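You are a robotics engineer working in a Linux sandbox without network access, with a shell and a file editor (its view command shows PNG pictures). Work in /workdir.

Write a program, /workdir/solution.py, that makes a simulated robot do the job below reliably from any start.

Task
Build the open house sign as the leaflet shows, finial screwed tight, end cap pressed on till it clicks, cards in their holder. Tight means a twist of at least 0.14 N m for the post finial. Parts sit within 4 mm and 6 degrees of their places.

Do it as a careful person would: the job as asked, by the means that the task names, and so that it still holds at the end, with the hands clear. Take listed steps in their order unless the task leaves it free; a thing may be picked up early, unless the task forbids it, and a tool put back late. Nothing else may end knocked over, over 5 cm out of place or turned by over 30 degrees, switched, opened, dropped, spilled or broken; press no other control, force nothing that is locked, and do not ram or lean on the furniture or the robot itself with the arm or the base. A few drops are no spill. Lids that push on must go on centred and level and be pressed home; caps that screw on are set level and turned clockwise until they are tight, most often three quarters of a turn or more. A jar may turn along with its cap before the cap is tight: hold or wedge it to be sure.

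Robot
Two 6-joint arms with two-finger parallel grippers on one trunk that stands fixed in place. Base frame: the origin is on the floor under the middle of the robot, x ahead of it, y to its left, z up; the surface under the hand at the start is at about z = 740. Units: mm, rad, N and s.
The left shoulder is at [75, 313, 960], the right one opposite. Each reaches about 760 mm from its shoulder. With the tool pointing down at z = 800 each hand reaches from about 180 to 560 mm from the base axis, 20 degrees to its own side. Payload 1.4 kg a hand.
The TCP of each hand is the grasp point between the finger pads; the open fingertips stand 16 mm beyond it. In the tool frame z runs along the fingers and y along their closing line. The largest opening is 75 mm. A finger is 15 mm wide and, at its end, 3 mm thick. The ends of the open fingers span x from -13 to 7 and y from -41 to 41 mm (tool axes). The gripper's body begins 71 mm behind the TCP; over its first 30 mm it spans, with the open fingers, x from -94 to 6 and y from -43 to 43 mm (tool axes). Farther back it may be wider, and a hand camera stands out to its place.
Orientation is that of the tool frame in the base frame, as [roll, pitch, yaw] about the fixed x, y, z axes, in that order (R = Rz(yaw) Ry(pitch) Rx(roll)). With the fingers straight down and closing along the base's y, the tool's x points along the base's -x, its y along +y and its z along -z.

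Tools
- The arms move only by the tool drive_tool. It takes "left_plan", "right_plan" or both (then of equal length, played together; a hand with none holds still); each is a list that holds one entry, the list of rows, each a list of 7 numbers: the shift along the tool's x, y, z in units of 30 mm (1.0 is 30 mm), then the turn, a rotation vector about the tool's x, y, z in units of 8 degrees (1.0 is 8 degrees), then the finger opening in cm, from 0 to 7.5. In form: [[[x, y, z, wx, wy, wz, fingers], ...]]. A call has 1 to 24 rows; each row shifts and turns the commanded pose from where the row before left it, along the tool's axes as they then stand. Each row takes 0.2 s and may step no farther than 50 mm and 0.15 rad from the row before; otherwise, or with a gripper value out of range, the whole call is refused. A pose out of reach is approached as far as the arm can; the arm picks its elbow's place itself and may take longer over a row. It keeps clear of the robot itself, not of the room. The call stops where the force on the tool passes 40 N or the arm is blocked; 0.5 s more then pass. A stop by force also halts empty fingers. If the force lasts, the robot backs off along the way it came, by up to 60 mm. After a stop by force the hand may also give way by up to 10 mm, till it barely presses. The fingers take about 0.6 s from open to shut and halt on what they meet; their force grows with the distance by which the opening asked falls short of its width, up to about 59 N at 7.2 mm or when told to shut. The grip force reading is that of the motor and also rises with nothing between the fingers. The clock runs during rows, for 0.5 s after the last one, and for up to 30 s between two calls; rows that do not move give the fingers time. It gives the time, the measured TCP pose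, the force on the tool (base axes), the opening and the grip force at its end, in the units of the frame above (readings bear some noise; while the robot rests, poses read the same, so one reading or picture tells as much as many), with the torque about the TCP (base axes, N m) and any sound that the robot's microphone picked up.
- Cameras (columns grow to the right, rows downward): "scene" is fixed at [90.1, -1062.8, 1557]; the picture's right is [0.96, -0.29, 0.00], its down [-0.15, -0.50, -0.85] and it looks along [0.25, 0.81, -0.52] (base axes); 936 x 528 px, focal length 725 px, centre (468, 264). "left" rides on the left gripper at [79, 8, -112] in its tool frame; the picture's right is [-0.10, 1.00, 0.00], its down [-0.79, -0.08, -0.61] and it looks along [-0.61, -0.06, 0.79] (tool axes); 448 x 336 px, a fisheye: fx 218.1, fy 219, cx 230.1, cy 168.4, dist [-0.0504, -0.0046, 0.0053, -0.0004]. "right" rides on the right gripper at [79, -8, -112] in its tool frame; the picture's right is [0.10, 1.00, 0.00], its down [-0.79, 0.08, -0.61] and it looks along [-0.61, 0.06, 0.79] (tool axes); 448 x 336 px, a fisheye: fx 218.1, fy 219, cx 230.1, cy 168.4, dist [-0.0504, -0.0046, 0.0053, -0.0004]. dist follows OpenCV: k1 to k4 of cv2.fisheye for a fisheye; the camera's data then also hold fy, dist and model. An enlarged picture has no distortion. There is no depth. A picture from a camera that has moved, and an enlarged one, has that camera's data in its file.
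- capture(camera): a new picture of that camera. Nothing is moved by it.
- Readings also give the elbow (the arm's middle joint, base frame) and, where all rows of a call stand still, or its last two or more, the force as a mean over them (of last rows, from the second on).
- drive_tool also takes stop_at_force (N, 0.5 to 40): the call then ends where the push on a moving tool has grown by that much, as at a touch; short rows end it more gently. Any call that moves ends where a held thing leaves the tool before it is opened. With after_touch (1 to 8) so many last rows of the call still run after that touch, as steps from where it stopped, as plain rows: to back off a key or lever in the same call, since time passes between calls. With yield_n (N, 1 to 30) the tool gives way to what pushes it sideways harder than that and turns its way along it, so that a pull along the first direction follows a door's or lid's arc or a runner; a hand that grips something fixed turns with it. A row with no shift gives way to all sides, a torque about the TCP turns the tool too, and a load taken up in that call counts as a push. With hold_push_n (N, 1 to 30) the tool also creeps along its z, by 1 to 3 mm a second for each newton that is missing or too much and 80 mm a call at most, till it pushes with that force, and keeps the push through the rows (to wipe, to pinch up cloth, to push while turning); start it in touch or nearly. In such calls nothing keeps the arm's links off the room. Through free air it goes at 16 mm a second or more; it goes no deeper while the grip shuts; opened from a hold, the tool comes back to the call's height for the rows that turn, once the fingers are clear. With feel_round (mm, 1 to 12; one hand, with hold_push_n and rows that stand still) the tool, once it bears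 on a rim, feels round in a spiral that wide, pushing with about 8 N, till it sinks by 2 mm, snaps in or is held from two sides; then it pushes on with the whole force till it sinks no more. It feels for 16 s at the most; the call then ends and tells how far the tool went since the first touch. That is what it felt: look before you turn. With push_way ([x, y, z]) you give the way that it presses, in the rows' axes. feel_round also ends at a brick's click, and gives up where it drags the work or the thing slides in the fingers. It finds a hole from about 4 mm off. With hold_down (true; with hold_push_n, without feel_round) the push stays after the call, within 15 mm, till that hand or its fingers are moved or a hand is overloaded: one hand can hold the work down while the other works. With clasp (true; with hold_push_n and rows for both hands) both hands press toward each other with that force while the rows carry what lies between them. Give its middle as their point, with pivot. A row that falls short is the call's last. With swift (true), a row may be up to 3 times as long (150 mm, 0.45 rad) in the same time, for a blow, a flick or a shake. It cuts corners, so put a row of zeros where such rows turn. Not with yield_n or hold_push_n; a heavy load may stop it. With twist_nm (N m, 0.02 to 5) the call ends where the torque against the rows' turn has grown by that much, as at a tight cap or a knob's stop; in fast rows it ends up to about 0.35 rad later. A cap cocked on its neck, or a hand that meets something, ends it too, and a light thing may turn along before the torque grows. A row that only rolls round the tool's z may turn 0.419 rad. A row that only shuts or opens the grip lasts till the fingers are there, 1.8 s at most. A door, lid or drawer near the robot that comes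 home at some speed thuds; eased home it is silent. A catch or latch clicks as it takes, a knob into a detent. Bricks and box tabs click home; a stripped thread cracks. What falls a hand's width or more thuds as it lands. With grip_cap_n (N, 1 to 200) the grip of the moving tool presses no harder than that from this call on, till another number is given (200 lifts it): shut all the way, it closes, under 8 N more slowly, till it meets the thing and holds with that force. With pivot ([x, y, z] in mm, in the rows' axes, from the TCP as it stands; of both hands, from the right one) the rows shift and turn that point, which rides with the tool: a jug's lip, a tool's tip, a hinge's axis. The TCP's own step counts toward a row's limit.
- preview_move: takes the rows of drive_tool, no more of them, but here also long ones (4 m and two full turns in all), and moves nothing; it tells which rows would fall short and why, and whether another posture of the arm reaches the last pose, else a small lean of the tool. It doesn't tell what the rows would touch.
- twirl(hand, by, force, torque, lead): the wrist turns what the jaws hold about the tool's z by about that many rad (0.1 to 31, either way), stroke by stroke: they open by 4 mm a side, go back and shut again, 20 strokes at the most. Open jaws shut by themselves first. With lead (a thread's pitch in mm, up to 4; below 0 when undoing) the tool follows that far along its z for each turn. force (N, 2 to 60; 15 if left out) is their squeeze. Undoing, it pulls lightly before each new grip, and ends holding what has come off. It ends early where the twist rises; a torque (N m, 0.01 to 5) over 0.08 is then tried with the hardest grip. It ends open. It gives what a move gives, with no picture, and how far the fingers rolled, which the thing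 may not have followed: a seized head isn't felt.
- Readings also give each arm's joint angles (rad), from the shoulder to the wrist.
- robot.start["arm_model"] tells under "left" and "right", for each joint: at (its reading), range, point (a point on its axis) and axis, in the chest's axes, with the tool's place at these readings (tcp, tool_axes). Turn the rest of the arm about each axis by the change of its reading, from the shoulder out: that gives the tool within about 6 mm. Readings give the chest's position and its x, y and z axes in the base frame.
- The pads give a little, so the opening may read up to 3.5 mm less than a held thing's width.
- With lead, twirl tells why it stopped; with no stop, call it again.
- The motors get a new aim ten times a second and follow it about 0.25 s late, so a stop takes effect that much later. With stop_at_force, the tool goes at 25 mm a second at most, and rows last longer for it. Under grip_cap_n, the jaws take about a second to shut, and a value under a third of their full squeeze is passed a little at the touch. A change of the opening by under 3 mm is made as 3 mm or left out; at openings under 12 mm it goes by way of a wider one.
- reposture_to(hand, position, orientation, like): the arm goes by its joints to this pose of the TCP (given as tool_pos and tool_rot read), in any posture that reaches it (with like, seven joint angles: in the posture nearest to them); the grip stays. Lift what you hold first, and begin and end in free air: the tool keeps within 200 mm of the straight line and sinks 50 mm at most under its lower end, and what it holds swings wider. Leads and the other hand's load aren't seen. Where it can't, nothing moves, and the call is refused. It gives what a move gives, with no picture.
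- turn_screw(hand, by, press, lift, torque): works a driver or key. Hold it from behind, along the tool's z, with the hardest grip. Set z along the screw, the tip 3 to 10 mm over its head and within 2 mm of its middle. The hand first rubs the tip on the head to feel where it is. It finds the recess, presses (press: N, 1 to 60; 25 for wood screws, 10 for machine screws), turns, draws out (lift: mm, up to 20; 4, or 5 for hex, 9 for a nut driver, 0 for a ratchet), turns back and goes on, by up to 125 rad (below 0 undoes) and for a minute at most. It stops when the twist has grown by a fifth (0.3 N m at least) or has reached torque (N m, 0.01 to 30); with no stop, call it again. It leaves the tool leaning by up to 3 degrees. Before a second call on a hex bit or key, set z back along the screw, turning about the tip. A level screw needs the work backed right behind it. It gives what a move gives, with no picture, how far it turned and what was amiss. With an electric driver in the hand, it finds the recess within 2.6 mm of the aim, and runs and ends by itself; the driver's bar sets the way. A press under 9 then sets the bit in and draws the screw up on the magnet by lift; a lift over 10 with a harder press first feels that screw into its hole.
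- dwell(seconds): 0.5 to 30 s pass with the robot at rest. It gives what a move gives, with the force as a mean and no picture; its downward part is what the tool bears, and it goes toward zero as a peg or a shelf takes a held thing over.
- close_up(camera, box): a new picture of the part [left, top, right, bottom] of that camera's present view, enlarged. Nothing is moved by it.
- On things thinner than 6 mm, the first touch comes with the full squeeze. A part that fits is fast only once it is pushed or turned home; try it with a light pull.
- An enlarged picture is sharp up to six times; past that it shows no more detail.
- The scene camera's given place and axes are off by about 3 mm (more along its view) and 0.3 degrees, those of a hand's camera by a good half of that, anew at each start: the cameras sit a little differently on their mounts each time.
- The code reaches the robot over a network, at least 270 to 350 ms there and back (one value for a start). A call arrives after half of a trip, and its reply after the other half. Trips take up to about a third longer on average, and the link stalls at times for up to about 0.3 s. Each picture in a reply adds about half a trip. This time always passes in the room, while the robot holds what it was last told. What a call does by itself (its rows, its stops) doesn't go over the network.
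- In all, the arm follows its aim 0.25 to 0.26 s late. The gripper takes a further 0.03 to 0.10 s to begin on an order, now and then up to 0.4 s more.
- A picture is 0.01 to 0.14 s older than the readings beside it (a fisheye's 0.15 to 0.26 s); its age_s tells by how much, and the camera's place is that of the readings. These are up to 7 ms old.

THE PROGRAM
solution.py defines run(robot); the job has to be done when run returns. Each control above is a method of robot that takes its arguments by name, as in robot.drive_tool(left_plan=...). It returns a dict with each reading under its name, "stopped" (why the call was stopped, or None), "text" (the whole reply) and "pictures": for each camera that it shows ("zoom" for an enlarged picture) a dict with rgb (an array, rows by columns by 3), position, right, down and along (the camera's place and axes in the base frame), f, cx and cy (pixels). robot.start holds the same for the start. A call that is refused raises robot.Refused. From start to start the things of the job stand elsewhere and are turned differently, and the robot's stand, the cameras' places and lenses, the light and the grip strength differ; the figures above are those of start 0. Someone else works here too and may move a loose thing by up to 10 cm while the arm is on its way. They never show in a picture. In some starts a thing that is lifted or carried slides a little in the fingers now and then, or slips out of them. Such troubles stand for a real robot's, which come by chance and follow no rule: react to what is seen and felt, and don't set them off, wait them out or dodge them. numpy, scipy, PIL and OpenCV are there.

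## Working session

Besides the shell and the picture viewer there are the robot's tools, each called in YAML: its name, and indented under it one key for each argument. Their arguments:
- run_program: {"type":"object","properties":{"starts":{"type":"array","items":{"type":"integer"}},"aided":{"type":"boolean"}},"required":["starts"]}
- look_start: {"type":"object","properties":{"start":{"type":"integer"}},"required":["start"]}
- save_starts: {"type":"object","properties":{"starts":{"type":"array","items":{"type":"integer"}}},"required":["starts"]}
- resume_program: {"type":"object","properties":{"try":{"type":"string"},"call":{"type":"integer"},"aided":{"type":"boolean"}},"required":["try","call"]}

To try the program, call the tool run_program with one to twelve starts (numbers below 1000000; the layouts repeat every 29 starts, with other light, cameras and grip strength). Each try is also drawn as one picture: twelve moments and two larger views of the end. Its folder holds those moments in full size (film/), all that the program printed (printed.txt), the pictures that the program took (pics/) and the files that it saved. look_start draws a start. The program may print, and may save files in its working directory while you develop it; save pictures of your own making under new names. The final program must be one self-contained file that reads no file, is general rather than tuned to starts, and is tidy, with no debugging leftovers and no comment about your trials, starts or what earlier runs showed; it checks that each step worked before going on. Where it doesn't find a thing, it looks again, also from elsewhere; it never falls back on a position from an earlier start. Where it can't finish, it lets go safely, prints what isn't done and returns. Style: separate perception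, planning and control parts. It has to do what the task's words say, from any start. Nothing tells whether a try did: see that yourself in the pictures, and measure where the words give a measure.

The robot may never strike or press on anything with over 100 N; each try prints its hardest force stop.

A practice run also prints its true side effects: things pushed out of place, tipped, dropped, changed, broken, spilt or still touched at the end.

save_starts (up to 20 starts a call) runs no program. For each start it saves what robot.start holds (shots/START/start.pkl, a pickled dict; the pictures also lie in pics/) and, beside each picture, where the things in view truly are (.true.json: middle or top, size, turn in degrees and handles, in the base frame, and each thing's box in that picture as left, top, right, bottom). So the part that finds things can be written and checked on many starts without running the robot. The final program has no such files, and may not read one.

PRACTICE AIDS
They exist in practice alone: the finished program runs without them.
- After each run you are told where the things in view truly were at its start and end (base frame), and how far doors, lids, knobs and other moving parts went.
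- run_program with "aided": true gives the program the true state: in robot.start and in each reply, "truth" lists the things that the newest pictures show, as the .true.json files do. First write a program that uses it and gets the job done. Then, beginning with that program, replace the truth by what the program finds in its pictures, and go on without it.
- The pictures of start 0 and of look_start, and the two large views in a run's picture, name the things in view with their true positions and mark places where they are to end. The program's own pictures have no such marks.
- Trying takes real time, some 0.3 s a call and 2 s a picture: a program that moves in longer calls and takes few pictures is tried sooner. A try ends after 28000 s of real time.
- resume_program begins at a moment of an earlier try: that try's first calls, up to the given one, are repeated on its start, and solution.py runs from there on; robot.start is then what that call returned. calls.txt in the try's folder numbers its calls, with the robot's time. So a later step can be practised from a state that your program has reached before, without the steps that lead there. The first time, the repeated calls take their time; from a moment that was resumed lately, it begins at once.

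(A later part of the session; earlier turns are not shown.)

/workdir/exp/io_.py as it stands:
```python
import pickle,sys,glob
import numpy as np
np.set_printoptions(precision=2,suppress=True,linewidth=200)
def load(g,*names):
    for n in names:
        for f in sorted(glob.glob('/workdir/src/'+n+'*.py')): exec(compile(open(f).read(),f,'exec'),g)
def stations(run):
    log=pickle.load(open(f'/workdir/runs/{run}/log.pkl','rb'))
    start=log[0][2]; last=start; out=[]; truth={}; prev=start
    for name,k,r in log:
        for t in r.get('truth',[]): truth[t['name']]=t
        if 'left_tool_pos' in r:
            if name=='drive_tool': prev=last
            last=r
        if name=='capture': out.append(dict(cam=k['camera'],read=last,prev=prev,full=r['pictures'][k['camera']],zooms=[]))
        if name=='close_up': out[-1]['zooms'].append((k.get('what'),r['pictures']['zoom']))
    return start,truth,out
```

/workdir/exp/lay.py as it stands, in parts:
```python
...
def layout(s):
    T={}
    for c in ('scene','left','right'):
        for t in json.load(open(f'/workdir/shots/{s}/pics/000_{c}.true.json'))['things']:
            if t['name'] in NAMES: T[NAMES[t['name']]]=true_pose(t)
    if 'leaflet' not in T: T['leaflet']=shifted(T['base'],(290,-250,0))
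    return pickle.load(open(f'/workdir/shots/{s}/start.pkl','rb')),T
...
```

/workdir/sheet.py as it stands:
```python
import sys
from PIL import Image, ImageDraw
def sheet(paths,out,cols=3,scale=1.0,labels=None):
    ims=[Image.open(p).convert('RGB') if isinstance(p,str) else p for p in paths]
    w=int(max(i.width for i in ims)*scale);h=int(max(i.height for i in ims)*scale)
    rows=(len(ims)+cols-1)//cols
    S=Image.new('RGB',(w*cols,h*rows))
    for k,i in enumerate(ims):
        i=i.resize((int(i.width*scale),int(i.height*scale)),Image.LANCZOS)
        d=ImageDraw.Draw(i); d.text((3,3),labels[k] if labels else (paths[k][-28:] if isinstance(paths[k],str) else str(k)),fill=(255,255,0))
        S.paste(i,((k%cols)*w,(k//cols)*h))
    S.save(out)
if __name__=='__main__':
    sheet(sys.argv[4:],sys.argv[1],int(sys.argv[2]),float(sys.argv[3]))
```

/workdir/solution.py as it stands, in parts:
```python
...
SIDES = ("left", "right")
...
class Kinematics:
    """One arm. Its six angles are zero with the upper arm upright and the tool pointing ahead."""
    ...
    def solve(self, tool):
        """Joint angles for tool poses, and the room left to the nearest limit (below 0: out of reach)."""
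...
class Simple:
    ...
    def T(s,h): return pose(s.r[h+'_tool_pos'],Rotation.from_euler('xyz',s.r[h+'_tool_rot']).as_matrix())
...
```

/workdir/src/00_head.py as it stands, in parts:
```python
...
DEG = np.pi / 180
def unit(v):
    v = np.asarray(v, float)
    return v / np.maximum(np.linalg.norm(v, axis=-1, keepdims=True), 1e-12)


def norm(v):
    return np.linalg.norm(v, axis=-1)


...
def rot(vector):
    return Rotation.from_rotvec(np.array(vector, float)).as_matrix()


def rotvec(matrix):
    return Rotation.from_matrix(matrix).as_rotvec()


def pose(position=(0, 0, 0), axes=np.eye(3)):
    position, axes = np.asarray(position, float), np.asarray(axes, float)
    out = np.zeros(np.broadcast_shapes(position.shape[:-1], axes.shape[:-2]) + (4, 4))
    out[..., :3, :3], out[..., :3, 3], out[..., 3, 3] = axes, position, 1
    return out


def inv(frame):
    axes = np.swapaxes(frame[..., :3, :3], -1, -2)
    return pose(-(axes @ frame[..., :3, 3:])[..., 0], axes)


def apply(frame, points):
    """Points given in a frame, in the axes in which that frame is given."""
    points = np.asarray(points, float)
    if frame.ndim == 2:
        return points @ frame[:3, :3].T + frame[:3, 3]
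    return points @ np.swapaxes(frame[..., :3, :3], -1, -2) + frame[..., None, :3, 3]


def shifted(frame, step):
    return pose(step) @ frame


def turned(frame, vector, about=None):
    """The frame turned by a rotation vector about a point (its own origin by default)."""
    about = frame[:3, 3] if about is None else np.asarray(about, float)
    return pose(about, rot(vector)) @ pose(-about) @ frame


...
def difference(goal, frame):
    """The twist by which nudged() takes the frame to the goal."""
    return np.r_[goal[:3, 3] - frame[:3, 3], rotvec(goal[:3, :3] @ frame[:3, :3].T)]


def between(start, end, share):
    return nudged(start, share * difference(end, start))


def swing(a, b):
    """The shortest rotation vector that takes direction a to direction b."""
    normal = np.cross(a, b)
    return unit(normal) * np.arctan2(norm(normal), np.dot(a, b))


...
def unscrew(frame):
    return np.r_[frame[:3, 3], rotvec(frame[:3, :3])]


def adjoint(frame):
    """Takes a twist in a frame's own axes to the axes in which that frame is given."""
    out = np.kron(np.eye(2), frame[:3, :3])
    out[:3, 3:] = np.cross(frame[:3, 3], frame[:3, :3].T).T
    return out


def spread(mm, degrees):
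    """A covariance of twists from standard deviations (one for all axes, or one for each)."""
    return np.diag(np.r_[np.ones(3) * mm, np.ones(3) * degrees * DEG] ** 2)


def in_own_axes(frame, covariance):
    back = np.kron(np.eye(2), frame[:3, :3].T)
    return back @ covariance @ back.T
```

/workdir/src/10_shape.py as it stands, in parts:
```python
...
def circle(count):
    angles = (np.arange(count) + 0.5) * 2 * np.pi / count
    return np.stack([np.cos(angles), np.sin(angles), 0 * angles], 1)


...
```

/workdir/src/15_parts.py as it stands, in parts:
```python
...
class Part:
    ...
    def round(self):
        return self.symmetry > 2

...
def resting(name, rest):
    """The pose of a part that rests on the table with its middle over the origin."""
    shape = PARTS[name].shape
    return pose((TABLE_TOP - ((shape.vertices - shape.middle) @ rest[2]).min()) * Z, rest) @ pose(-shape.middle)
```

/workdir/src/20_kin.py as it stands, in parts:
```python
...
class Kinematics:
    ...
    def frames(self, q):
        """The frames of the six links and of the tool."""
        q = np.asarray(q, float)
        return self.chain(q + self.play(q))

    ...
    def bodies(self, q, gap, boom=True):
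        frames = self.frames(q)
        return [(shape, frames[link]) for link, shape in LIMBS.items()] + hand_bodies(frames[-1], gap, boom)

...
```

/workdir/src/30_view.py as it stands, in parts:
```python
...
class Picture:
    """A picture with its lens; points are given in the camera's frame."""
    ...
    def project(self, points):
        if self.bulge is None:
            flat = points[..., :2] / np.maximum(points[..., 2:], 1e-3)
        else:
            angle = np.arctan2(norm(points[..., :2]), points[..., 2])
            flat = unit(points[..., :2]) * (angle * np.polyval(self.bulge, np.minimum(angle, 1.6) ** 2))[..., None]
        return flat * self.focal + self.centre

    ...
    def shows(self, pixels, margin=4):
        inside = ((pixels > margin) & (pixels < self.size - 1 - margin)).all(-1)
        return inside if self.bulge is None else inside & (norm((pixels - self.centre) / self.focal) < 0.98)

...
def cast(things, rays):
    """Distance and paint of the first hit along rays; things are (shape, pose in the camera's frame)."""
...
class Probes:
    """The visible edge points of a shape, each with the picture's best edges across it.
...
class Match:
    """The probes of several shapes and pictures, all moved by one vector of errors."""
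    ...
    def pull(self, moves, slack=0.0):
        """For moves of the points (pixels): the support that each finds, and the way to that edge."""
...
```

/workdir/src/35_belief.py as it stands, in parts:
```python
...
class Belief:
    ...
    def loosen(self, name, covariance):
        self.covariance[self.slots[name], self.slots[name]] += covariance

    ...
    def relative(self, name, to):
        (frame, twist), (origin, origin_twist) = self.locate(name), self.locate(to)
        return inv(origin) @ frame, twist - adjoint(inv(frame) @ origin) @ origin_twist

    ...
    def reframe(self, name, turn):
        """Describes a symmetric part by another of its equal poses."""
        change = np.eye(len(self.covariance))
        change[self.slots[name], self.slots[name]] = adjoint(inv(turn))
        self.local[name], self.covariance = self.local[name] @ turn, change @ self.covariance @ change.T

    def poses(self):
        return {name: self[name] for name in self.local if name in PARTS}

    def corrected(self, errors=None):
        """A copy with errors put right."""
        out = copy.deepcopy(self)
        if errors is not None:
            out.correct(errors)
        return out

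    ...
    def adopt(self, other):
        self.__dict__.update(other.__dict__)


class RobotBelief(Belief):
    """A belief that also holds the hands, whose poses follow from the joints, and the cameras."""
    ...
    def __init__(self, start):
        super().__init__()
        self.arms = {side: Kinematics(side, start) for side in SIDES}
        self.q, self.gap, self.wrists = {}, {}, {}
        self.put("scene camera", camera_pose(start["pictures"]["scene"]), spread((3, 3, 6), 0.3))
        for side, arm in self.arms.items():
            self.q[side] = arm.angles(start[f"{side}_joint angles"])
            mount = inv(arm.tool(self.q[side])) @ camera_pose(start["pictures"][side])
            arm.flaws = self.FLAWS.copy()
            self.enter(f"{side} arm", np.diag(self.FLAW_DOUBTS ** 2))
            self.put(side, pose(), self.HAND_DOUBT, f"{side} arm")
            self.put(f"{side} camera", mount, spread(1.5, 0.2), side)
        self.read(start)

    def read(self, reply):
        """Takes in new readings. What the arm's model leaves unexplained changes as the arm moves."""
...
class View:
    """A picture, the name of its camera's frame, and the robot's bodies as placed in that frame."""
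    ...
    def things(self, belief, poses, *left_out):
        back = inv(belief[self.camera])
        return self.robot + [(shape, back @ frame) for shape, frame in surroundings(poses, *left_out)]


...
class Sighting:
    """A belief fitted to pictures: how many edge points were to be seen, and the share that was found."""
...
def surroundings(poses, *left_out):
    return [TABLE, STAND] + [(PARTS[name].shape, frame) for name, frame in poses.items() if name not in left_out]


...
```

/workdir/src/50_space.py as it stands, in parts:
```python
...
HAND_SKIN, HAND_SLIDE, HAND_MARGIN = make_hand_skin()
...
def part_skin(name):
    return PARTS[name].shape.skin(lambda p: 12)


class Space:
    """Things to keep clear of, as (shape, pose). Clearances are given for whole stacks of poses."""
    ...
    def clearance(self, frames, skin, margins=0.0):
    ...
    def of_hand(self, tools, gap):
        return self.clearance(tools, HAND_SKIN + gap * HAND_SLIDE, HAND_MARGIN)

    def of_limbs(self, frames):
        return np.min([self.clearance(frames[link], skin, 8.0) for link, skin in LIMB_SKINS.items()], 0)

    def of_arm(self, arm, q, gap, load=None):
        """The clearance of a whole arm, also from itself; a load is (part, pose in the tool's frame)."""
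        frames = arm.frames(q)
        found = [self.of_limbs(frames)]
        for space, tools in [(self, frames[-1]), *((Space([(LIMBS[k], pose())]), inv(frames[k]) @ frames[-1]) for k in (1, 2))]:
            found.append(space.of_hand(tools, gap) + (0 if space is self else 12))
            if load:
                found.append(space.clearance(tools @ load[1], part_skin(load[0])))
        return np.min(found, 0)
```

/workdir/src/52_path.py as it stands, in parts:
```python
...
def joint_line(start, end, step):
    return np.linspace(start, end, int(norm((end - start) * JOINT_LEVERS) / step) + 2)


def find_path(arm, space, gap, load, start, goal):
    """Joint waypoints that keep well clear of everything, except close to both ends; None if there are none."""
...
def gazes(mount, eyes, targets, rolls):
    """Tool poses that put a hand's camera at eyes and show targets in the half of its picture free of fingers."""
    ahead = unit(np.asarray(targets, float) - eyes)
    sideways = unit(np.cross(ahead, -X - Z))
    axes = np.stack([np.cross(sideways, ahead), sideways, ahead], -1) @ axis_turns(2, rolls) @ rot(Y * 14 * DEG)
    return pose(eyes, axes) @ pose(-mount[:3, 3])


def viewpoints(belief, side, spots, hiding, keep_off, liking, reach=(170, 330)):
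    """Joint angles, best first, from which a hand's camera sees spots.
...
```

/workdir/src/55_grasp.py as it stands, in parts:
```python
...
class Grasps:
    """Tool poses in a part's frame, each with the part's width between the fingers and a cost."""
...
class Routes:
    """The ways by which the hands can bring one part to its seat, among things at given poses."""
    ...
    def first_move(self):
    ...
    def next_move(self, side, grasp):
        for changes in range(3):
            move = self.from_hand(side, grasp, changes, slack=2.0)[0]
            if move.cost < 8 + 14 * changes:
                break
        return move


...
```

```bash
cd /workdir && cat > src/38_eyes.py <<'E'
# ======================================================================================
# Perception: taking pictures and following parts in them
# ======================================================================================

class Eyes:
    WELL_SEEN, SEEN = 0.55, 0.36  # shares of a part's edge points that are found

    def __init__(self, robot, belief):
        self.robot, self.belief = robot, belief
        self.lenses = {camera: Picture(robot.start["pictures"][camera]) for camera in (*SIDES, "scene")}
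        self.tones = {camera: [lens.table_tone] for camera, lens in self.lenses.items()}

    def view_of(self, camera, picture):
        back = inv(self.belief[f"{camera} camera"])
        robot = [(shape, back @ frame) for side in SIDES for shape, frame in self.belief.bodies(side, side != camera)]
        return View(picture, f"{camera} camera", robot)

    def overview(self, camera):
        """A whole picture that shows much of the table, from which the camera's colour cast is learnt."""
        picture = Picture(self.robot.capture(camera=camera)["pictures"][camera])
        self.tones[camera].append(picture.table_tone)
        return self.view_of(camera, picture)

    def whole(self, camera):
        data = self.robot.capture(camera=camera)["pictures"][camera]
        return self.view_of(camera, Picture(data, np.median(self.tones[camera], 0)))

    def close(self, camera, centre, radius):
        """A list with an enlarged view of a ball in the room; it is empty if the camera looks elsewhere."""
        lens, seen = self.lenses[camera], apply(inv(self.belief[f"{camera} camera"]), centre)
        if seen[2] < 20 or not lens.shows(lens.project(seen)):
            return []
        widest = (lens.size if lens.bulge is None else lens.size[[1, 1]]) / 2 - 0.01
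        half = widest * np.clip(radius / norm(seen) * lens.focal[1] / widest[1], 1 / 6, 1)
        middle = np.clip(lens.project(seen), half + 0.005, lens.size - half - 0.005)
        data = self.robot.close_up(camera=camera, box=np.r_[middle - half, middle + half].tolist())["pictures"]["zoom"]
        return [self.view_of(camera, Picture(data, np.median(self.tones[camera], 0)))]

    def in_sight(self, camera, spots, *left_out):
        """The share of spots that nothing hides from a camera."""
        view = self.view_of(camera, self.lenses[camera])
        seen = apply(inv(self.belief[view.camera]), spots)
        free = cast(view.things(self.belief, self.belief.poses(), *left_out), unit(seen))[0] > norm(seen)
        return np.mean(free & view.picture.shows(view.picture.project(seen)) & (seen[:, 2] > 0))

    def follow(self, views, names, doubts):
        """Fits parts to views, allowing the first of them ever more of a move. False if they aren't where they were."""
        best = Sighting(self.belief, found=-1)
        for doubt in doubts:
            trial = self.belief.corrected()
            trial.loosen(names[0], doubt)
            sighting = fit(trial, views, names)
            if sighting.found > best.found + 0.05:
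                best = sighting
            if best.found > self.WELL_SEEN or best.expected < 15:
                break
        trace_fit(self.belief, best, views, names)
        if best.expected < 15 or best.found < self.SEEN:
            return False
        self.belief.adopt(best.belief)
        return True


def on_table(frame, mm, degrees, tilt=0.0):
    """The doubt of a pose that may slide and turn on the table."""
    return in_own_axes(frame, spread((mm, mm, tilt / 3), np.array([tilt, tilt, degrees])))


E
cat > src/60_hands.py <<'E'
# ======================================================================================
# Control: moving the arms
# ======================================================================================

class Trouble(Exception):
    """A step did not go as it should; the text says how."""


class Hands:
    """Drives the soft arms by joint angles, making up for their friction and droop from the readings."""

    FRICTION = np.array([0.8, 2.8, 1.6, 6.5, 5.5, 7.5]) / 1000  # how far each joint trails its aim
    STIFFNESS = np.array([400, 400, 400, 17, 17, 17])           # N m for each rad

    def __init__(self, robot, belief):
        self.robot, self.belief, self.reply = robot, belief, robot.start
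        self.drawn = {side: Kinematics(side, robot.start) for side in SIDES}
        self.aim, self.opening = dict(belief.q), {side: WIDEST for side in SIDES}
        self.heading = {side: np.zeros(6) for side in SIDES}
        self.droop = {side: np.zeros(6) for side in SIDES}
        self.heard = ""

    def call(self, control, **arguments):
        self.reply = control(**arguments)
        self.heard += self.reply["text"].split("chest axes")[-1]
        self.belief.read(self.reply)

    def renew_aim(self, side):
        """Commands the present pose outright, so that the aim from which rows count is known."""
        self.aim[side] = self.within_limits(side, self.belief.q[side])
        tool = self.drawn[side].tool(self.aim[side])
        self.call(self.robot.reposture_to, hand=side, position=tool[:3, 3].tolist(),
                  orientation=Rotation.from_matrix(tool[:3, :3]).as_euler("xyz").tolist(),
                  like=list(map(float, self.reply[f"{side}_joint angles"])))

    def within_limits(self, side, q):
        return np.clip(q, self.drawn[side].low + (0.01, 0.01, -0.05, 0.01, 0.01, 0.01), self.drawn[side].high - 0.01)

    def drive(self, aims, pace=1.0, **options):
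        """Leads each named hand through its joint aims, in rows of at most pace times the longest allowed."""
        tracks = {side: np.vstack([self.aim[side], self.within_limits(side, np.array(q))]) for side, q in aims.items()}
        knots = np.arange(len(next(iter(tracks.values()))), dtype=float)

        def rows_at(side, times):
            tools = self.drawn[side].tool(np.stack([np.interp(times, knots, q) for q in tracks[side].T], 1))
            steps = inv(tools[:-1]) @ tools[1:]
            return np.c_[steps[:, :3, 3] / 30, rotvec(steps[:, :3, :3]) / (8 * DEG),
                         np.full(len(steps), self.opening[side] / 10)]

        fine = np.linspace(0, knots[-1], 8 * len(knots) - 7)
        sizes = np.max([np.maximum(norm(rows[:, :3]) / 1.45, norm(rows[:, 3:6]) / 0.95)
                        for rows in (rows_at(side, fine) for side in tracks)], 0)
        counts = np.maximum(np.ceil(8 * sizes.reshape(-1, 8).max(1) / pace), 1)
        times = np.concatenate([[0], *(k + np.arange(1, count + 1) / count for k, count in enumerate(counts))])
        for first in range(0, len(times) - 1, 24):
            plans = {f"{side}_plan": [rows_at(side, times[first:first + 25]).tolist()] for side in tracks}
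            self.call(self.robot.drive_tool, **plans, **options)
            if self.reply["stopped"]:
                self.aim.update({side: self.belief.q[side] for side in tracks})
                raise Trouble(f"a move was stopped: {self.reply['stopped']}")
        self.aim.update({side: track[-1] for side, track in tracks.items()})

    def joints_for(self, side, tools):
        q, room = self.belief.arms[side].solve(tools @ inv(self.belief.local[side]))
        if np.min(room) < -0.12:
            raise Trouble(f"the {side} hand can't reach that far")
        return q

    def aims_along(self, side, waypoints, extra=0.0):
        """Aims that lead the joints by their friction and droop."""
        aims, before = [], self.belief.q[side]
        for q in waypoints:
            self.heading[side] = np.where(np.abs(q - before) * JOINT_LEVERS > 0.35, np.sign(q - before), self.heading[side])
            aims, before = aims + [q + self.droop[side] + self.FRICTION * self.heading[side] + extra], q
        return aims

    def go(self, side, waypoints, pace=1.0):
        """Goes through joint waypoints in free air, and learns the droop from where it arrives."""
        self.drive({side: self.aims_along(side, [*waypoints, waypoints[-1]])}, pace)
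        self.droop[side] = np.clip(self.droop[side] + 0.7 * (waypoints[-1] - self.belief.q[side]), -0.05, 0.05)

    def line(self, side, tool, step=12.0):
        """Joint waypoints of the straight way to a true tool pose."""
        start = self.belief[side]
        count = int(norm(difference(tool, start) * (1, 1, 1, 150, 150, 150)) / step) + 1
        return self.joints_for(side, np.array([between(start, tool, k / count) for k in range(1, count + 1)]))

    def reach(self, side, tool, within=None, point=(0, 0, 0), tries=5):
        """Goes straight through free air to a tool pose, till a point of the tool's frame is that near its place."""
        for _ in range(tries if within else 1):
            self.go(side, self.line(side, tool))
            trace("reach", apply(self.belief[side], point) - apply(tool, point), difference(self.belief[side], tool)[3:] / DEG)
            if within and norm(apply(self.belief[side], point) - apply(tool, point)) < within:
                break

    def bend_for(self, side, force, point, torque=(0, 0, 0)):
        """How far the aim must lie beyond the joints to press with a force at a point."""
        jacobian = self.belief.arms[side].jacobian(self.belief.q[side], point)
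        return jacobian.T @ np.r_[np.asarray(force) / 1000, torque] / self.STIFFNESS

    def grip(self, side, opening, force=200):
        self.opening[side] = float(np.clip(opening, 0, WIDEST))
        self.drive({side: [self.aim[side]] * 3}, grip_cap_n=force)
        return self.belief.gap[side]


E
cat > src/70_job.py <<'E'
# ======================================================================================
# The job
# ======================================================================================

STEPS = ("post", "arm", "peg", "panel", "cap", "rider", "finial", "holder", "cards")


class Worker:
    """Fetches parts and brings them to their seats."""

    def __init__(self, robot):
        self.belief = RobotBelief(robot.start)
        self.eyes, self.hands = Eyes(robot, self.belief), Hands(robot, self.belief)
        self.built = ["base"]

    # ---- getting about

    def obstacles(self, side):
        load = self.belief.load(side)
        return surroundings(self.belief.poses(), load and load[0]) + self.belief.bodies(OTHER[side])

    def path(self, side, goal):
        belief, space = self.belief, Space(self.obstacles(side))
        arm, gap, load = belief.arms[side], max(belief.gap[side], self.hands.opening[side]), belief.load(side)
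        if Space(belief.bodies(OTHER[side])).of_arm(arm, goal[None], gap, load)[0] < 0:
            return None
        return find_path(arm, space, gap, load, belief.q[side], goal)

    def park(self, side):
        if np.abs(self.belief.q[side] - PARKED[side]).max() > 0.1:
            self.follow_path(side, self.path(side, PARKED[side]))

    def follow_path(self, side, path):
        if path is None:
            raise Trouble(f"the {side} arm finds no free way")
        self.hands.go(side, path, pace=0.8 if self.belief.load(side) else 1.0)

    def travel(self, side, goal):
        path = self.path(side, goal)
        if path is None and not self.belief.load(OTHER[side]):
            self.park(OTHER[side])
            path = self.path(side, goal)
        self.follow_path(side, path)

    def make_room(self, side, tools):
        """Parks the other arm if it is near poses that this hand is to take."""
        q = self.belief.arms[side].solve(np.array(tools))[0]
        if Space(self.belief.bodies(OTHER[side])).of_arm(self.belief.arms[side], q, WIDEST).min() < AMPLE:
            self.park(OTHER[side])

    # ---- looking

    def check_sign(self, views):
        base = self.belief["base"]
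        return self.eyes.follow(views, self.built, [on_table(base, 0.1, 0.03), on_table(base, 5, 2)])

    def check_lying(self, name, camera):
        shape, at = PARTS[name].shape, self.belief[name]
        views = [self.eyes.whole(camera)] + self.eyes.close(camera, apply(at, shape.middle), min(shape.radius, 60) + 15)
        self.check_sign(views)
        return self.eyes.follow(views, [name], [on_table(at, 0.5, 0.5), on_table(at, 6, 8, 1)])

    def check_held(self, name, side, views):
        back = adjoint(inv(self.belief.local[name]))
        slips = [spread((0.5, 0.15, 0.5), np.array([0.3, 1, 0.3])), spread((3, 1, 3), np.array([1.5, 5, 1.5])),
                 spread((8, 1, 8), np.array([3, 15, 3]))]
        if not self.eyes.follow(views, [name], [back @ slip @ back.T for slip in slips]):
            raise Trouble(f"the {name} isn't seen in the hand")

    def look_at_held(self, name, side):
        shape = PARTS[name].shape
        middle = apply(self.belief[name], shape.middle)
        views = self.eyes.close(side, self.belief[side][:3, 3], shape.radius + 20)
        for camera in ("scene", OTHER[side]):
            if self.eyes.in_sight(camera, apply(self.belief[name], part_skin(name)), name) > 0.3:
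                views += self.eyes.close(camera, middle, shape.radius + 20)
        self.check_sign(views)
        self.check_held(name, side, views)

    # ---- taking

    def close_on(self, name, side, grasp):
        width = grasp.widths[0]
        gap = self.hands.grip(side, 0, 35)
        trace("gap", gap, width)
        if not width - 4 < gap < width + 2.5:
            raise Trouble(f"the fingers shut to {gap:.0f} mm on the {name}")
        held = self.belief.relative(name, side)[0]
        pinch = apply(held, grasp.tools[0][:3, 3])
        held = shifted(turned(held, swing(held[:3, :3] @ grasp.tools[0][:3, 1], Y), pinch), -pinch[1] * Y)
        back = adjoint(inv(held))
        self.belief.put(name, held, back @ spread(1.5, np.array([1.5, 2, 1.5])) @ back.T, side)

    def take(self, name, move):
        side = move.side
        on_part = inv(self.belief[name]) @ move.part @ move.grasp.tools[0]

        def tool(back):
            return self.belief[name] @ on_part @ pose(-back * Z)

        self.make_room(side, [tool(0), tool(APPROACH)])
        self.hands.opening[side] = max(move.gap, 50)
        self.travel(side, self.hands.joints_for(side, tool(APPROACH)))
        if not self.check_lying(name, side):
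            raise Trouble(f"the {name} isn't where it was")
        self.hands.opening[side] = move.gap
        self.hands.reach(side, tool(APPROACH - 8), 1.5)
        self.hands.reach(side, tool(0), 1.0, tries=3)
        if not self.check_lying(name, side):
            raise Trouble(f"the {name} isn't where it was")
        self.hands.reach(side, tool(0), 0.8, tries=2)
        self.close_on(name, side, move.grasp)
        self.hands.reach(side, shifted(self.belief[side], LIFT * Z))
        self.look_at_held(name, side)
        trace("held", unscrew(self.belief.local[name] @ move.grasp.tools[0]) / (1, 1, 1, DEG, DEG, DEG))

    # ---- placing

    def watch(self, side, spots, tools, way):
        """Brings the other hand's camera to see spots from across this hand's line of sight."""
        belief, other = self.belief, OTHER[side]
        arm = belief.arms[side]
        sweep = [body for q in arm.solve(np.array(tools))[0] for body in arm.bodies(q, belief.gap[side] + OPEN_TO_LEAVE)]
        own = unit(belief[f"{side} camera"][:3, 3] - spots.mean(0))
        blind = unit(own - way * (own @ way))
        options = viewpoints(belief, other, spots, self.obstacles(other), self.obstacles(other) + sweep,
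                             lambda ways: -1.5 * (ways @ blind) ** 2 - (ways @ own) ** 2 + np.minimum(ways[:, 2], 0.4))
        for q in options[:4]:
            path = self.path(other, q)
            if path is not None:
                return self.follow_path(other, path)

    def look_at_joint(self, name, side):
        part, belief = PARTS[name], self.belief
        nose = apply(belief[name], part.nose)
        views = [self.eyes.whole(side), *self.eyes.close(side, nose, min(part.shape.radius, 50) + 15),
                 *self.eyes.close(OTHER[side], nose, 150), *self.eyes.close(OTHER[side], nose, min(part.shape.radius, 50) + 15)]
        self.check_sign(views)
        self.check_held(name, side, views)

    def place(self, name, side, move):
        part, belief, hands = PARTS[name], self.belief, self.hands
        belief.reframe(name, inv(move.part) @ belief[part.host] @ part.seat)

        def tool(short):
            return belief[part.host] @ shifted(part.seat, -short * part.way) @ inv(belief.local[name])

        def miss():
            now = belief.relative(name, part.host)[0]
            return np.r_[apply(now, part.nose) - apply(part.seat, part.nose) + part.travel * part.way, difference(now, part.seat)[3:] / DEG]

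        way = belief[part.host][:3, :3] @ part.way
        tools = [tool(part.travel + STANDOFF), tool(part.travel / 2), tool(part.spare), tool(part.spare) @ pose(-APPROACH * Z)]
        self.make_room(side, tools)
        self.travel(side, hands.joints_for(side, tools[0]))
        mouth = apply(belief[part.host] @ part.seat, part.nose) - way * (part.travel + 4)
        self.watch(side, mouth + 12 * circle(5) @ rot(swing(Z, way)).T, tools, way)
        for gap in (8, 4, 2):
            self.look_at_joint(name, side)
            trace("miss", miss())
            hands.reach(side, tool(part.travel + gap), 0.5, apply(belief.local[name], part.nose))
        self.look_at_joint(name, side)
        trace("miss", miss())
        checkpoint(self, name)
        experiment(self, name, side, tool, miss)


E
cat > dev.py <<'E'
# ---- development only
import pickle, time, os, traceback
np.set_printoptions(precision=2, suppress=True, linewidth=200)
DEV = dict(log=None, n=0, calls=0, pics=0, t0=time.time(), truth={}, robot=None)
def trace(*a):
    if DEV['log'] is None: DEV['log'] = open('trace.txt', 'w')
    print('%d %.0fs' % (DEV['calls'], time.time() - DEV['t0']), *[round(float(x), 2) if isinstance(x, (float, np.floating)) else x for x in a], file=DEV['log'], flush=True)
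def overlay(belief, view, names):
    im = np.ascontiguousarray(view.picture.rgb.astype('u1')); poses = belief.poses()
    for n in names:
        p = Probes(view.picture, PARTS[n].shape, belief.relative(n, view.camera)[0], view.things(belief, poses, n), spread(0, 0), 260)
        if p.count:
            for u, v in zip(p.pixels, Match([p], [np.eye(6)]).pull(np.zeros(p.count))[0]):
                cv2.circle(im, tuple(int(x) for x in u * 16), 10, (0, 255, 0) if v > .35 else (255, 0, 255), -1, cv2.LINE_AA, 4)
    if im.shape[1] > 448: im = cv2.resize(im[:, 204:732], (448, 448), interpolation=cv2.INTER_AREA)
    return np.pad(im, ((0, 448 - len(im)), (0, 0), (0, 0)))
def trace_fit(belief, s, views, names):
    if not views: return
    DEV['n'] += 1; n = names[0]; c = views[0].camera; m = PARTS[n].shape.middle
    a, b = belief.relative(n, c)[0], s.belief.relative(n, c)[0]
    trace('fit#%d' % DEV['n'], n + '+' * (len(names) - 1), 'exp %d found %.2f moved %.1fmm %.1fdeg' % (s.expected, s.found, norm(apply(a, m) - apply(b, m)), norm(difference(a, b)[3:]) / DEG))
    if n != 'base' or s.found < .45 or DEV.get('all'):
        show = set(names) | {k for k in s.belief.poses() if k == 'base' or s.belief.parent[k] in PARTS}
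        cv2.imwrite('f%03d.jpg' % DEV['n'], np.hstack([overlay(s.belief, v, show) for v in views])[..., ::-1])
def checkpoint(w, tag):
    keep = {k: v for k, v in vars(w).items() if k not in ('belief', 'eyes', 'hands')}
    b = dict(vars(w.belief)); b['arms'] = {s: a.flaws for s, a in b['arms'].items()}
    pickle.dump((keep, b, w.eyes.tones, {k: getattr(w.hands, k) for k in ('aim', 'opening', 'heading', 'droop')}, {**DEV['start']}), open('cp_%d.pkl' % DEV['calls'], 'wb'))
    trace('checkpoint', tag)
def restore(cls, robot, path):
    keep, b, tones, h, start = pickle.load(open(path, 'rb')); robot.start = DEV['start'] = start
    w = cls(robot); vars(w).update(keep); w.eyes.tones = tones; vars(w.hands).update(h)
    for s, f in b.pop('arms').items(): w.belief.arms[s].flaws = f
    vars(w.belief).update(b); DEV['calls'] = int(path.split('_')[-1][:-4]); return w
NAMES = {'sign base': 'base', 'sign parts rack': 'rack', 'sign post': 'post', 'sign arm': 'arm', 'brass locking peg': 'peg', 'hanging sign panel': 'panel', 'rider strip': 'rider', 'card holder': 'holder', 'sales card pack': 'cards', 'arm end cap': 'cap', 'post finial': 'finial', 'sign leaflet': 'leaflet'}
def true_pose(t):
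    n = NAMES[t['name']]; T = pose(np.r_[t['centre'][:2], 0], rot(Z * t['yaw'] * DEG)) @ resting(n, PARTS[n].rests[0])
    if n in ('panel', 'rider'): T[2, 3] = t['foot_top_z'][0]
    return T
class Spy:
    def __init__(s, robot): s.r = robot; s.start = DEV['start'] = robot.start; s.Refused = robot.Refused; s.note(robot.start)
    def note(s, r):
        for t in r.get('truth', []):
            if t['name'] in NAMES: DEV['truth'][NAMES[t['name']]] = t
    def __getattr__(s, name):
        def f(**k):
            try: r = getattr(s.r, name)(**k)
            except s.Refused as e: trace('REFUSED', name, e); raise
            DEV['calls'] += 1; s.note(r)
            if 'chest axes' in r['text']:
                extra = r['text'].split('chest axes')[-1].split('\n')[1:]
                if extra: trace('TEXT', name, ' | '.join(extra)[:330])
            return r
        return f
E
cat > exp/r1.py <<'E'
SURVEY=[('left',(300,330,1130),(430,300,740)),('left',(380,170,1130),(600,120,740)),('left',(260,110,1130),(380,40,740)),('right',(260,-110,1130),(380,-100,740)),('right',(360,-200,1130),(580,-200,740)),('right',(300,-380,1130),(430,-390,740))]
def begin(robot):
    w=Worker(Spy(robot)); B=w.belief
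    for h in SIDES: w.hands.renew_aim(h)
    def upd(views):
        for n,t in DEV['truth'].items():
            if n not in B.local: T=true_pose(t); B.put(n,T,on_table(T,2,2,{'base':.02,'panel':2,'rider':2,'finial':2}.get(n,.2)))
        w.check_sign(views)
        for n in B.poses():
            if n!='base': w.eyes.follow(views,[n],[spread(0,0)])
    upd([w.eyes.overview('scene')])
    for h in SIDES: w.park(h)
    for i,(h,e,t) in enumerate(SURVEY):
        if i==3: w.park('left')
        w.travel(h,w.hands.joints_for(h,gazes(B.local[h+' camera'],np.array(e,float),t,0.))); upd([w.eyes.overview(h)])
    for h in SIDES: trace(h,B.arms[h].flaws/np.r_[[DEG]*6,1,1,1,[DEG]*7])
    return w
def experiment(w,name,side,tool,miss):
    P=PARTS[name]; H=w.hands
    for d in [0,2,4,7,10,15,20,30,40,48,52,55]:
        H.drive({side:H.aims_along(side,[*H.line(side,tool(P.travel-d),2)]+[H.joints_for(side,tool(P.travel-d))]*3)}); m=miss()
        trace('in',d,m,H.reply[side+'_contact_force'],(H.aim[side]-w.belief.q[side])*1000)
        if d-m[:3]@P.way>8: break
    w.look_at_joint(name,side); trace('miss',miss())
def run(robot):
    w=begin(robot); B=w.belief
    m=Routes('post',B.arms,B.poses()).first_move(); w.take('post',m)
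    m2=Routes('post',B.arms,B.poses()).next_move(m.side,Grasps(inv(B.local['post'])[None],m.grasp.widths,np.zeros(1)))
    w.place('post',m.side,m2)
E
sed -i 's/np.ones(3) \* degrees \* DEG/np.ones(3) * degrees * DEG/' src/00_head.py
cat > mk.sh <<'E'
#!/bin/bash
cat /workdir/src/*.py /workdir/dev.py "$@" > /workdir/solution.py && python3 -m py_compile /workdir/solution.py
E
chmod +x mk.sh; ./mk.sh exp/r1.py
```

```text
(no output)
```

run_program:
  starts: [3]
  aided: true

```text
start 3: the program crashed; ended at 3 s after 3 calls; force stops 0; side effects: none; picture: runs/012_start3/film.png
truly, at the start (base frame, mm): sign post middle [308.0, 115.0, 754.0], turned -76.0 degrees; sign arm middle [335.0, -188.0, 754.0], turned -94.0 degrees; brass locking peg middle [498.0, 385.0, 760.0], turned 124.0 degrees; hanging sign panel middle [496.0, 221.0, 806.0], turned -78.0 degrees; rider strip middle [450.0, 238.0, 764.0], turned -78.0 degrees; card holder middle [267.0, -99.0, 754.0], turned -95.0 degrees; sales card pack middle [651.0, 265.0, 765.0], turned 27.0 degrees; arm end cap middle [572.0, -108.0, 749.0], turned -145.0 degrees; post finial middle [535.0, -233.0, 755.0], turned -61.0 degrees; sign base middle [470.0, -25.0, 768.0], turned -90.0 degrees; sign parts rack middle [455.0, 212.0, 749.0], turned -78.0 degrees; sign leaflet middle [724.0, -252.0, 873.0], turned -86.0 degrees
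truly, at the end (base frame, mm): sign post middle [308.0, 115.0, 754.0], turned -76.0 degrees; sign arm middle [335.0, -188.0, 754.0], turned -94.0 degrees; brass locking peg middle [498.0, 385.0, 760.0], turned 124.0 degrees; hanging sign panel middle [496.0, 221.0, 806.0], turned -78.0 degrees; rider strip middle [450.0, 238.0, 764.0], turned -78.0 degrees; card holder middle [267.0, -99.0, 754.0], turned -95.0 degrees; sales card pack middle [651.0, 265.0, 765.0], turned 27.0 degrees; arm end cap middle [572.0, -108.0, 749.0], turned -145.0 degrees; post finial middle [535.0, -233.0, 755.0], turned -61.0 degrees; sign base middle [470.0, -25.0, 768.0], turned -90.0 degrees; sign parts rack middle [455.0, 212.0, 749.0], turned -78.0 degrees; sign leaflet middle [724.0, -252.0, 873.0], turned -86.0 degrees
Traceback (most recent call last):
  File "solution.py", line 1841, in run
    w=begin(robot); B=w.belief
  File "solution.py", line 1827, in begin
    for h in SIDES: w.park(h)
                    ~~~~~~^^^
  File "solution.py", line 1625, in park
    self.follow_path(side, self.path(side, PARKED[side]))
    ~~~~~~~~~~~~~~~~^^^^^^^^^^^^^^^^^^^^^^^^^^^^^^^^^^^^^
  File "solution.py", line 1629, in follow_path
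    raise Trouble(f"the {side} arm finds no free way")
<run_path>.Trouble: the left arm finds no free way
```

```bash
cd /workdir && wc -l src/*; cat runs/012_start3/trace.txt; cat > exp/t4.py <<'E'
exec(open('/workdir/exp/lay.py').read()); load(globals(),'0','1','2','3','5')
st,W=layout(3); B=RobotBelief(st); h='left'; A=B.arms[h]; q=joint_line(B.q[h],PARKED[h],60)
print(B.q[h],A.tool(q)[:,:3,3][-1])
print(Space(surroundings(W)+B.bodies('right')).of_arm(A,q,75),CLUTTER.of_arm(A,q,75))
E
python3 exp/t4.py
```

```text
  126 src/00_head.py
  205 src/10_shape.py
  112 src/15_parts.py
  152 src/20_kin.py
  213 src/30_view.py
  194 src/35_belief.py
   68 src/38_eyes.py
   68 src/50_space.py
   81 src/52_path.py
  269 src/55_grasp.py
  106 src/60_hands.py
  167 src/70_job.py
 1761 total
3 2s fit#1 base exp 82 found 0.46 moved 12.6mm 0.2deg
3 2s fit#2 post exp 52 found 0.34 moved 1.1mm 0.4deg
3 2s fit#3 arm exp 43 found 0.44 moved 0.8mm 1.0deg
3 2s fit#4 peg exp 25 found 0.66 moved 1.6mm 0.1deg
3 2s fit#5 panel exp 117 found 0.57 moved 0.8mm 0.3deg
3 2s fit#6 rider exp 23 found 0.56 moved 0.5mm 0.2deg
3 2s fit#7 holder exp 0 found 0.00 moved 0.0mm 0.0deg
3 2s fit#8 cards exp 63 found 0.69 moved 1.6mm 0.2deg
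3 2s fit#9 cap exp 13 found 0.48 moved 2.0mm 0.1deg
3 2s fit#10 finial exp 22 found 0.15 moved 5.5mm 0.8deg
3 2s fit#11 rack exp 86 found 0.71 moved 0.2mm 0.0deg
3 2s fit#12 leaflet exp 135 found 0.74 moved 4.1mm 0.2deg
[-0.42  0.08  0.03  1.46  0.   -0.41] [ 280.77  381.88 1151.5 ]
[9.15 8.57 7.93 7.22 6.46 5.64 5.34 7.61] [9.15 8.57 7.93 7.22 6.46 5.64 5.34 7.61]
```

```bash
cd /workdir && python3 - <<'E'
p='src/50_space.py'; s=open(p).read()
a=s.index("        found = [self.of_limbs")
s=s[:a]+'''        found, outermost = [self.of_limbs(frames), self.of_hand(frames[-1], gap)], HAND_SKIN[HAND_SKIN[:, 0] > 60]
        if load:
            carried = apply(load[1], part_skin(load[0]))
            found, outermost = found + [self.clearance(frames[-1], carried)], np.vstack([outermost, carried])
        found += [Space([(LIMBS[k], pose())]).clearance(inv(frames[k]) @ frames[-1], outermost) for k in (1, 2)]
        return np.min(found, 0)


'''
open(p,'w').write(s)
E
python3 exp/t4.py; ./mk.sh exp/r1.py
```

```text
[-0.42  0.08  0.03  1.46  0.   -0.41] [ 280.77  381.88 1151.5 ]
[25. 25. 25. 25. 25. 25. 25. 25.] [25. 25. 25. 25. 25. 25. 25. 25.]
```

run_program:
  starts: [3]
  aided: true

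```text
start 3: the program ran to its end; ended at 115 s after 75 calls; force stops 0; side effects: sign post is still touched; picture: runs/013_start3/film.png
truly, at the start (base frame, mm): sign post middle [308.0, 115.0, 754.0], turned -76.0 degrees; sign arm middle [335.0, -188.0, 754.0], turned -94.0 degrees; brass locking peg middle [498.0, 385.0, 760.0], turned 124.0 degrees; hanging sign panel middle [496.0, 221.0, 806.0], turned -78.0 degrees; rider strip middle [450.0, 238.0, 764.0], turned -78.0 degrees; card holder middle [267.0, -99.0, 754.0], turned -95.0 degrees; sales card pack middle [651.0, 265.0, 765.0], turned 27.0 degrees; arm end cap middle [572.0, -108.0, 749.0], turned -145.0 degrees; post finial middle [535.0, -233.0, 755.0], turned -61.0 degrees; sign base middle [470.0, -25.0, 768.0], turned -90.0 degrees; sign parts rack middle [455.0, 212.0, 749.0], turned -78.0 degrees; sign leaflet middle [724.0, -252.0, 873.0], turned -86.0 degrees
truly, at the end (base frame, mm): sign post middle [495.0, 59.0, 858.0], turned 90.0 degrees; sign arm middle [335.0, -188.0, 754.0], turned -94.0 degrees; brass locking peg middle [498.0, 385.0, 760.0], turned 124.0 degrees; hanging sign panel middle [496.0, 221.0, 806.0], turned -78.0 degrees; rider strip middle [450.0, 238.0, 764.0], turned -78.0 degrees; card holder middle [267.0, -99.0, 754.0], turned -95.0 degrees; sales card pack middle [651.0, 265.0, 765.0], turned 27.0 degrees; arm end cap middle [572.0, -108.0, 749.0], turned -145.0 degrees; post finial middle [535.0, -233.0, 755.0], turned -61.0 degrees; sign base middle [470.0, -25.0, 768.0], turned -90.0 degrees; sign parts rack middle [455.0, 212.0, 749.0], turned -78.0 degrees; sign leaflet middle [724.0, -252.0, 873.0], turned -86.0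 degrees
```

```bash
cd /workdir && tail -n +13 runs/013_start3/trace.txt | grep -v "exp 0 " | cut -c1-170
```

```text
7 7s fit#13 base exp 92 found 0.64 moved 10.9mm 5.3deg
7 7s fit#14 post exp 93 found 0.65 moved 2.4mm 0.5deg
7 7s fit#15 arm exp 56 found 0.37 moved 1.9mm 0.6deg
7 7s fit#16 peg exp 20 found 0.36 moved 2.5mm 0.3deg
7 7s fit#17 panel exp 76 found 0.49 moved 2.8mm 0.5deg
7 7s fit#18 rider exp 27 found 0.46 moved 1.0mm 0.6deg
7 7s fit#19 holder exp 43 found 0.38 moved 3.0mm 0.4deg
7 7s fit#20 cards exp 40 found 0.57 moved 1.9mm 0.6deg
7 7s fit#21 cap exp 19 found 0.50 moved 1.0mm 0.0deg
7 7s fit#22 finial exp 16 found 0.11 moved 4.6mm 1.1deg
7 7s fit#23 rack exp 103 found 0.52 moved 1.3mm 0.2deg
7 8s fit#24 leaflet exp 108 found 0.63 moved 3.1mm 0.2deg
9 10s fit#25 base exp 104 found 0.71 moved 7.8mm 0.4deg
9 10s fit#28 peg exp 20 found 0.56 moved 0.9mm 0.1deg
9 10s fit#29 panel exp 82 found 0.53 moved 0.3mm 0.1deg
9 10s fit#32 cards exp 39 found 0.82 moved 0.5mm 0.2deg
9 10s fit#33 cap exp 28 found 0.58 moved 0.5mm 0.0deg
9 10s fit#34 finial exp 23 found 0.20 moved 5.2mm 1.5deg
9 10s fit#35 rack exp 17 found 0.79 moved 0.4mm 0.1deg
9 10s fit#36 leaflet exp 101 found 0.69 moved 1.5mm 0.1deg
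11 12s fit#37 base exp 100 found 0.64 moved 8.5mm 0.3deg
11 12s fit#38 post exp 103 found 0.69 moved 6.0mm 0.6deg
11 12s fit#39 arm exp 93 found 0.48 moved 1.2mm 0.2deg
11 12s fit#40 peg exp 16 found 0.45 moved 0.3mm 0.0deg
11 12s fit#41 panel exp 71 found 0.63 moved 0.5mm 0.0deg
11 12s fit#42 rider exp 25 found 0.44 moved 0.9mm 0.5deg
11 12s fit#43 holder exp 63 found 0.54 moved 1.4mm 0.3deg
11 12s fit#44 cards exp 17 found 0.82 moved 0.2mm 0.1deg
11 12s fit#45 cap exp 23 found 0.48 moved 0.9mm 0.1deg
11 12s fit#46 finial exp 19 found 0.21 moved 4.7mm 1.4deg
11 12s fit#47 rack exp 81 found 0.48 moved 0.4mm 0.0deg
11 12s fit#48 leaflet exp 59 found 0.72 moved 0.6mm 0.1deg
14 16s fit#49 base exp 90 found 0.79 moved 22.6mm 7.2deg
14 16s fit#50 post exp 84 found 0.55 moved 0.8mm 0.4deg
14 16s fit#51 arm exp 105 found 0.59 moved 2.1mm 0.8deg
14 16s fit#52 peg exp 13 found 0.30 moved 1.1mm 0.1deg
14 16s fit#53 panel exp 106 found 0.49 moved 1.5mm 0.3deg
14 16s fit#54 rider exp 22 found 0.49 moved 0.0mm 0.4deg
14 16s fit#55 holder exp 76 found 0.43 moved 1.2mm 0.2deg
14 16s fit#57 cap exp 31 found 0.57 moved 1.1mm 0.1deg
14 16s fit#58 finial exp 25 found 0.25 moved 5.9mm 1.8deg
14 17s fit#59 rack exp 82 found 0.51 moved 0.2mm 0.1deg
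14 17s fit#60 leaflet exp 97 found 0.75 moved 1.6mm 0.1deg
16 19s fit#61 base exp 111 found 0.73 moved 3.6mm 0.4deg
16 19s fit#62 post exp 8 found 0.89 moved 0.2mm 0.0deg
16 19s fit#64 peg exp 7 found 0.30 moved 0.4mm 0.0deg
16 19s fit#65 panel exp 106 found 0.40 moved 0.6mm 0.1deg
16 19s fit#66 rider exp 21 found 0.46 moved 0.1mm 0.3deg
16 19s fit#68 cards exp 30 found 0.65 moved 0.3mm 0.1deg
16 19s fit#69 cap exp 34 found 0.64 moved 0.6mm 0.0deg
16 19s fit#70 finial exp 29 found 0.11 moved 1.2mm 1.3deg
16 19s fit#71 rack exp 50 found 0.48 moved 0.2mm 0.0deg
16 19s fit#72 leaflet exp 77 found 0.78 moved 0.9mm 0.1deg
18 21s fit#73 base exp 97 found 0.66 moved 1.8mm 0.1deg
18 21s fit#74 post exp 20 found 0.78 moved 0.7mm 0.1deg
18 21s fit#75 arm exp 90 found 0.78 moved 0.7mm 0.1deg
18 21s fit#77 panel exp 51 found 0.41 moved 0.1mm 0.1deg
18 21s fit#78 rider exp 10 found 0.40 moved 0.1mm 0.2deg
18 21s fit#79 holder exp 58 found 0.55 moved 0.8mm 0.4deg
18 21s fit#80 cards exp 25 found 0.55 moved 0.6mm 0.1deg
18 21s fit#81 cap exp 24 found 0.48 moved 0.4mm 0.1deg
18 21s fit#82 finial exp 21 found 0.18 moved 5.2mm 1.9deg
18 21s fit#83 rack exp 20 found 0.47 moved 0.2mm 0.0deg
18 21s fit#84 leaflet exp 69 found 0.87 moved 0.8mm 0.0deg
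18 21s left [-0.4   0.86 -0.83  3.56 -0.45 -4.51 13.16  8.97 -2.67 -0.28 -0.97 -0.01  0.08  0.02  0.89  1.07]
18 21s right [-0.37  0.48  0.19  3.24  0.26 -6.95 14.88  8.71 -3.35  0.1  -0.51 -0.01  0.05  0.04  0.66  0.95]
21 25s fit#85 base exp 124 found 0.35 moved 8.9mm 0.6deg
21 25s fit#86 post exp 282 found 0.71 moved 7.5mm 0.4deg
22 26s reach [-0.08 -0.18 -0.57] [-0.17  0.19  0.32]
23 27s reach [-0.62  0.03  0.7 ] [-0.4  -0.   -0.03]
25 28s fit#87 base exp 147 found 0.41 moved 2.2mm 0.2deg
25 28s fit#88 post exp 281 found 0.71 moved 1.6mm 0.2deg
26 29s reach [ 0.86 -0.45  0.53] [-0.51 -0.05 -0.27]
27 30s reach [0.65 0.02 0.32] [ 0.05 -0.31  0.32]
28 31s gap 27.7 28
29 33s reach [ 1.    1.6  -1.12] [ 0.79 -0.06  0.15]
30 34s fit#89 base exp 81 found 0.70 moved 3.5mm 0.3deg
30 34s fit#90 post exp 140 found 0.85 moved 2.3mm 0.6deg
30 34s held [-1.54  0.96  1.01 -0.28  0.42  0.44]
36 54s fit#91 base exp 202 found 0.67 moved 5.7mm 0.7deg
36 54s fit#92 post exp 314 found 0.54 moved 0.9mm 0.6deg
36 54s miss [-2.71 -1.5  14.59 -0.   -0.5   0.25]
37 56s reach [ 0.59 -0.4   1.57] [-0.16 -0.33 -0.02]
38 57s reach [ 0.45  2.09 -1.79] [0.4  0.09 0.26]
39 59s reach [-3.16  1.37 -0.76] [0.44 0.62 0.09]
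40 61s reach [-0.75  1.96 -2.4 ] [ 0.33  0.16 -0.08]
41 62s reach [-1.64  2.02 -1.69] [ 0.33  0.27 -0.02]
44 65s fit#93 base exp 205 found 0.67 moved 0.7mm 0.1deg
44 65s fit#94 post exp 293 found 0.49 moved 1.0mm 0.1deg
44 65s miss [-1.64 -2.05  5.94 -0.31  0.27 -0.  ]
45 67s reach [ 3.17 -0.52  1.49] [-0.13 -0.6   0.28]
46 68s reach [ 0.85 -1.23  0.72] [-0.19 -0.07  0.01]
47 70s reach [-2.5  -0.37 -0.53] [-0.08  0.37  0.01]
48 71s reach [-1.35 -0.74 -0.19] [-0.11  0.27  0.01]
49 73s reach [-1.83  0.18 -0.85] [ 0.03  0.21 -0.06]
52 76s fit#95 base exp 202 found 0.69 moved 0.9mm 0.1deg
52 76s fit#96 post exp 327 found 0.50 moved 0.4mm 0.3deg
52 76s miss [ 0.51 -2.    4.21 -0.18 -0.35 -0.05]
53 78s reach [ 0.79 -2.01  2.12] [-0.31 -0.27 -0.27]
54 79s reach [ 0.99 -1.35  0.9 ] [-0.15 -0.16 -0.11]
55 80s reach [ 1.78 -0.63  1.73] [-0.18 -0.27 -0.  ]
56 82s reach [-0.78  0.05 -0.53] [-0.07  0.12 -0.  ]
57 83s reach [ 2.09 -1.75  1.64] [-0.19 -0.32 -0.12]
60 85s fit#97 base exp 203 found 0.67 moved 1.4mm 0.2deg
60 85s fit#98 post exp 329 found 0.49 moved 0.6mm 0.1deg
60 85s miss [ 0.14  3.61  5.5   0.56 -0.1  -0.07]
60 85s checkpoint post
61 88s in 0 [-0.06  0.28 -1.66  0.19  0.08 -0.09] [1.1, 0.8, -0.1] [-0.38 -2.56 -0.09 -6.16  1.73 -9.86]
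62 90s in 2 [ 0.14  0.15 -2.88  0.07  0.08 -0.04] [0.6, 0.5, 0.9] [ 1.65  1.45  1.68 -9.55  1.77 -7.35]
63 92s in 4 [ 0.19 -0.18 -6.58  0.06  0.08 -0.05] [1.7, 0.4, 0.4] [ 1.89  1.92 -2.61 -2.52  1.79 -7.07]
64 94s in 7 [ 0.42  0.29 -8.86  0.16  0.05 -0.05] [1.2, 0.0, 0.6] [ 2.12  2.72 -1.66 -2.28  1.8  -6.79]
65 96s in 10 [ -0.22  -0.12 -12.03   0.12   0.16  -0.01] [1.2, 0.0, 0.2] [ 2.31  3.65 -2.73 -3.14 -0.18 -6.58]
66 98s in 15 [  0.44  -0.22 -15.56  -0.08   0.11  -0.06] [0.1, 0.6, 1.1] [  2.47  -1.5   10.84 -14.56  -9.17  -6.39]
67 101s in 20 [ -0.38   0.1  -20.1   -0.03   0.09   0.05] [1.0, -0.7, 0.6] [  0.59   0.72   8.98 -13.91  -9.17  -6.24]
68 104s in 30 [  1.17  -0.27 -29.44  -0.06  -0.01  -0.11] [-0.3, 1.1, 3.1] [  2.72  -0.76  13.02 -16.47  -7.17  -6.08]
69 107s in 40 [  1.2   -0.18 -38.51  -0.06  -0.18  -0.07] [-0.7, 1.8, 2.7] [  0.84   1.14  12.09 -16.45  -4.16  -5.93]
70 110s in 48 [  3.07  -0.59 -45.61  -0.19  -0.49  -0.15] [1.1, 2.2, 5.3] [  0.94  -0.37  14.99 -16.83   1.84  -3.81]
71 113s in 52 [  7.62   0.1  -45.81  -0.17  -1.73  -0.15] [1.7, 4.2, 9.1] [-4.    3.17 11.46 -4.85 33.84  3.27]
72 117s in 55 [  9.32   0.8  -46.    -0.05  -2.21  -0.2 ] [1.5, 5.5, 11.6] [-5.95  5.96 13.13 -4.31 41.84  4.33]
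75 119s fit#99 base exp 249 found 0.69 moved 1.9mm 0.2deg
75 120s fit#100 post exp 250 found 0.39 moved 3.9mm 2.6deg
75 120s miss [  0.63   0.21 -45.13  -0.2    0.2   -0.3 ]
```

```bash
cd /workdir && python3 sheet.py v/a.png 1 0.9 runs/013_start3/f0{88,94}.jpg runs/013_start3/f100.jpg
```

```text
(no output)
```

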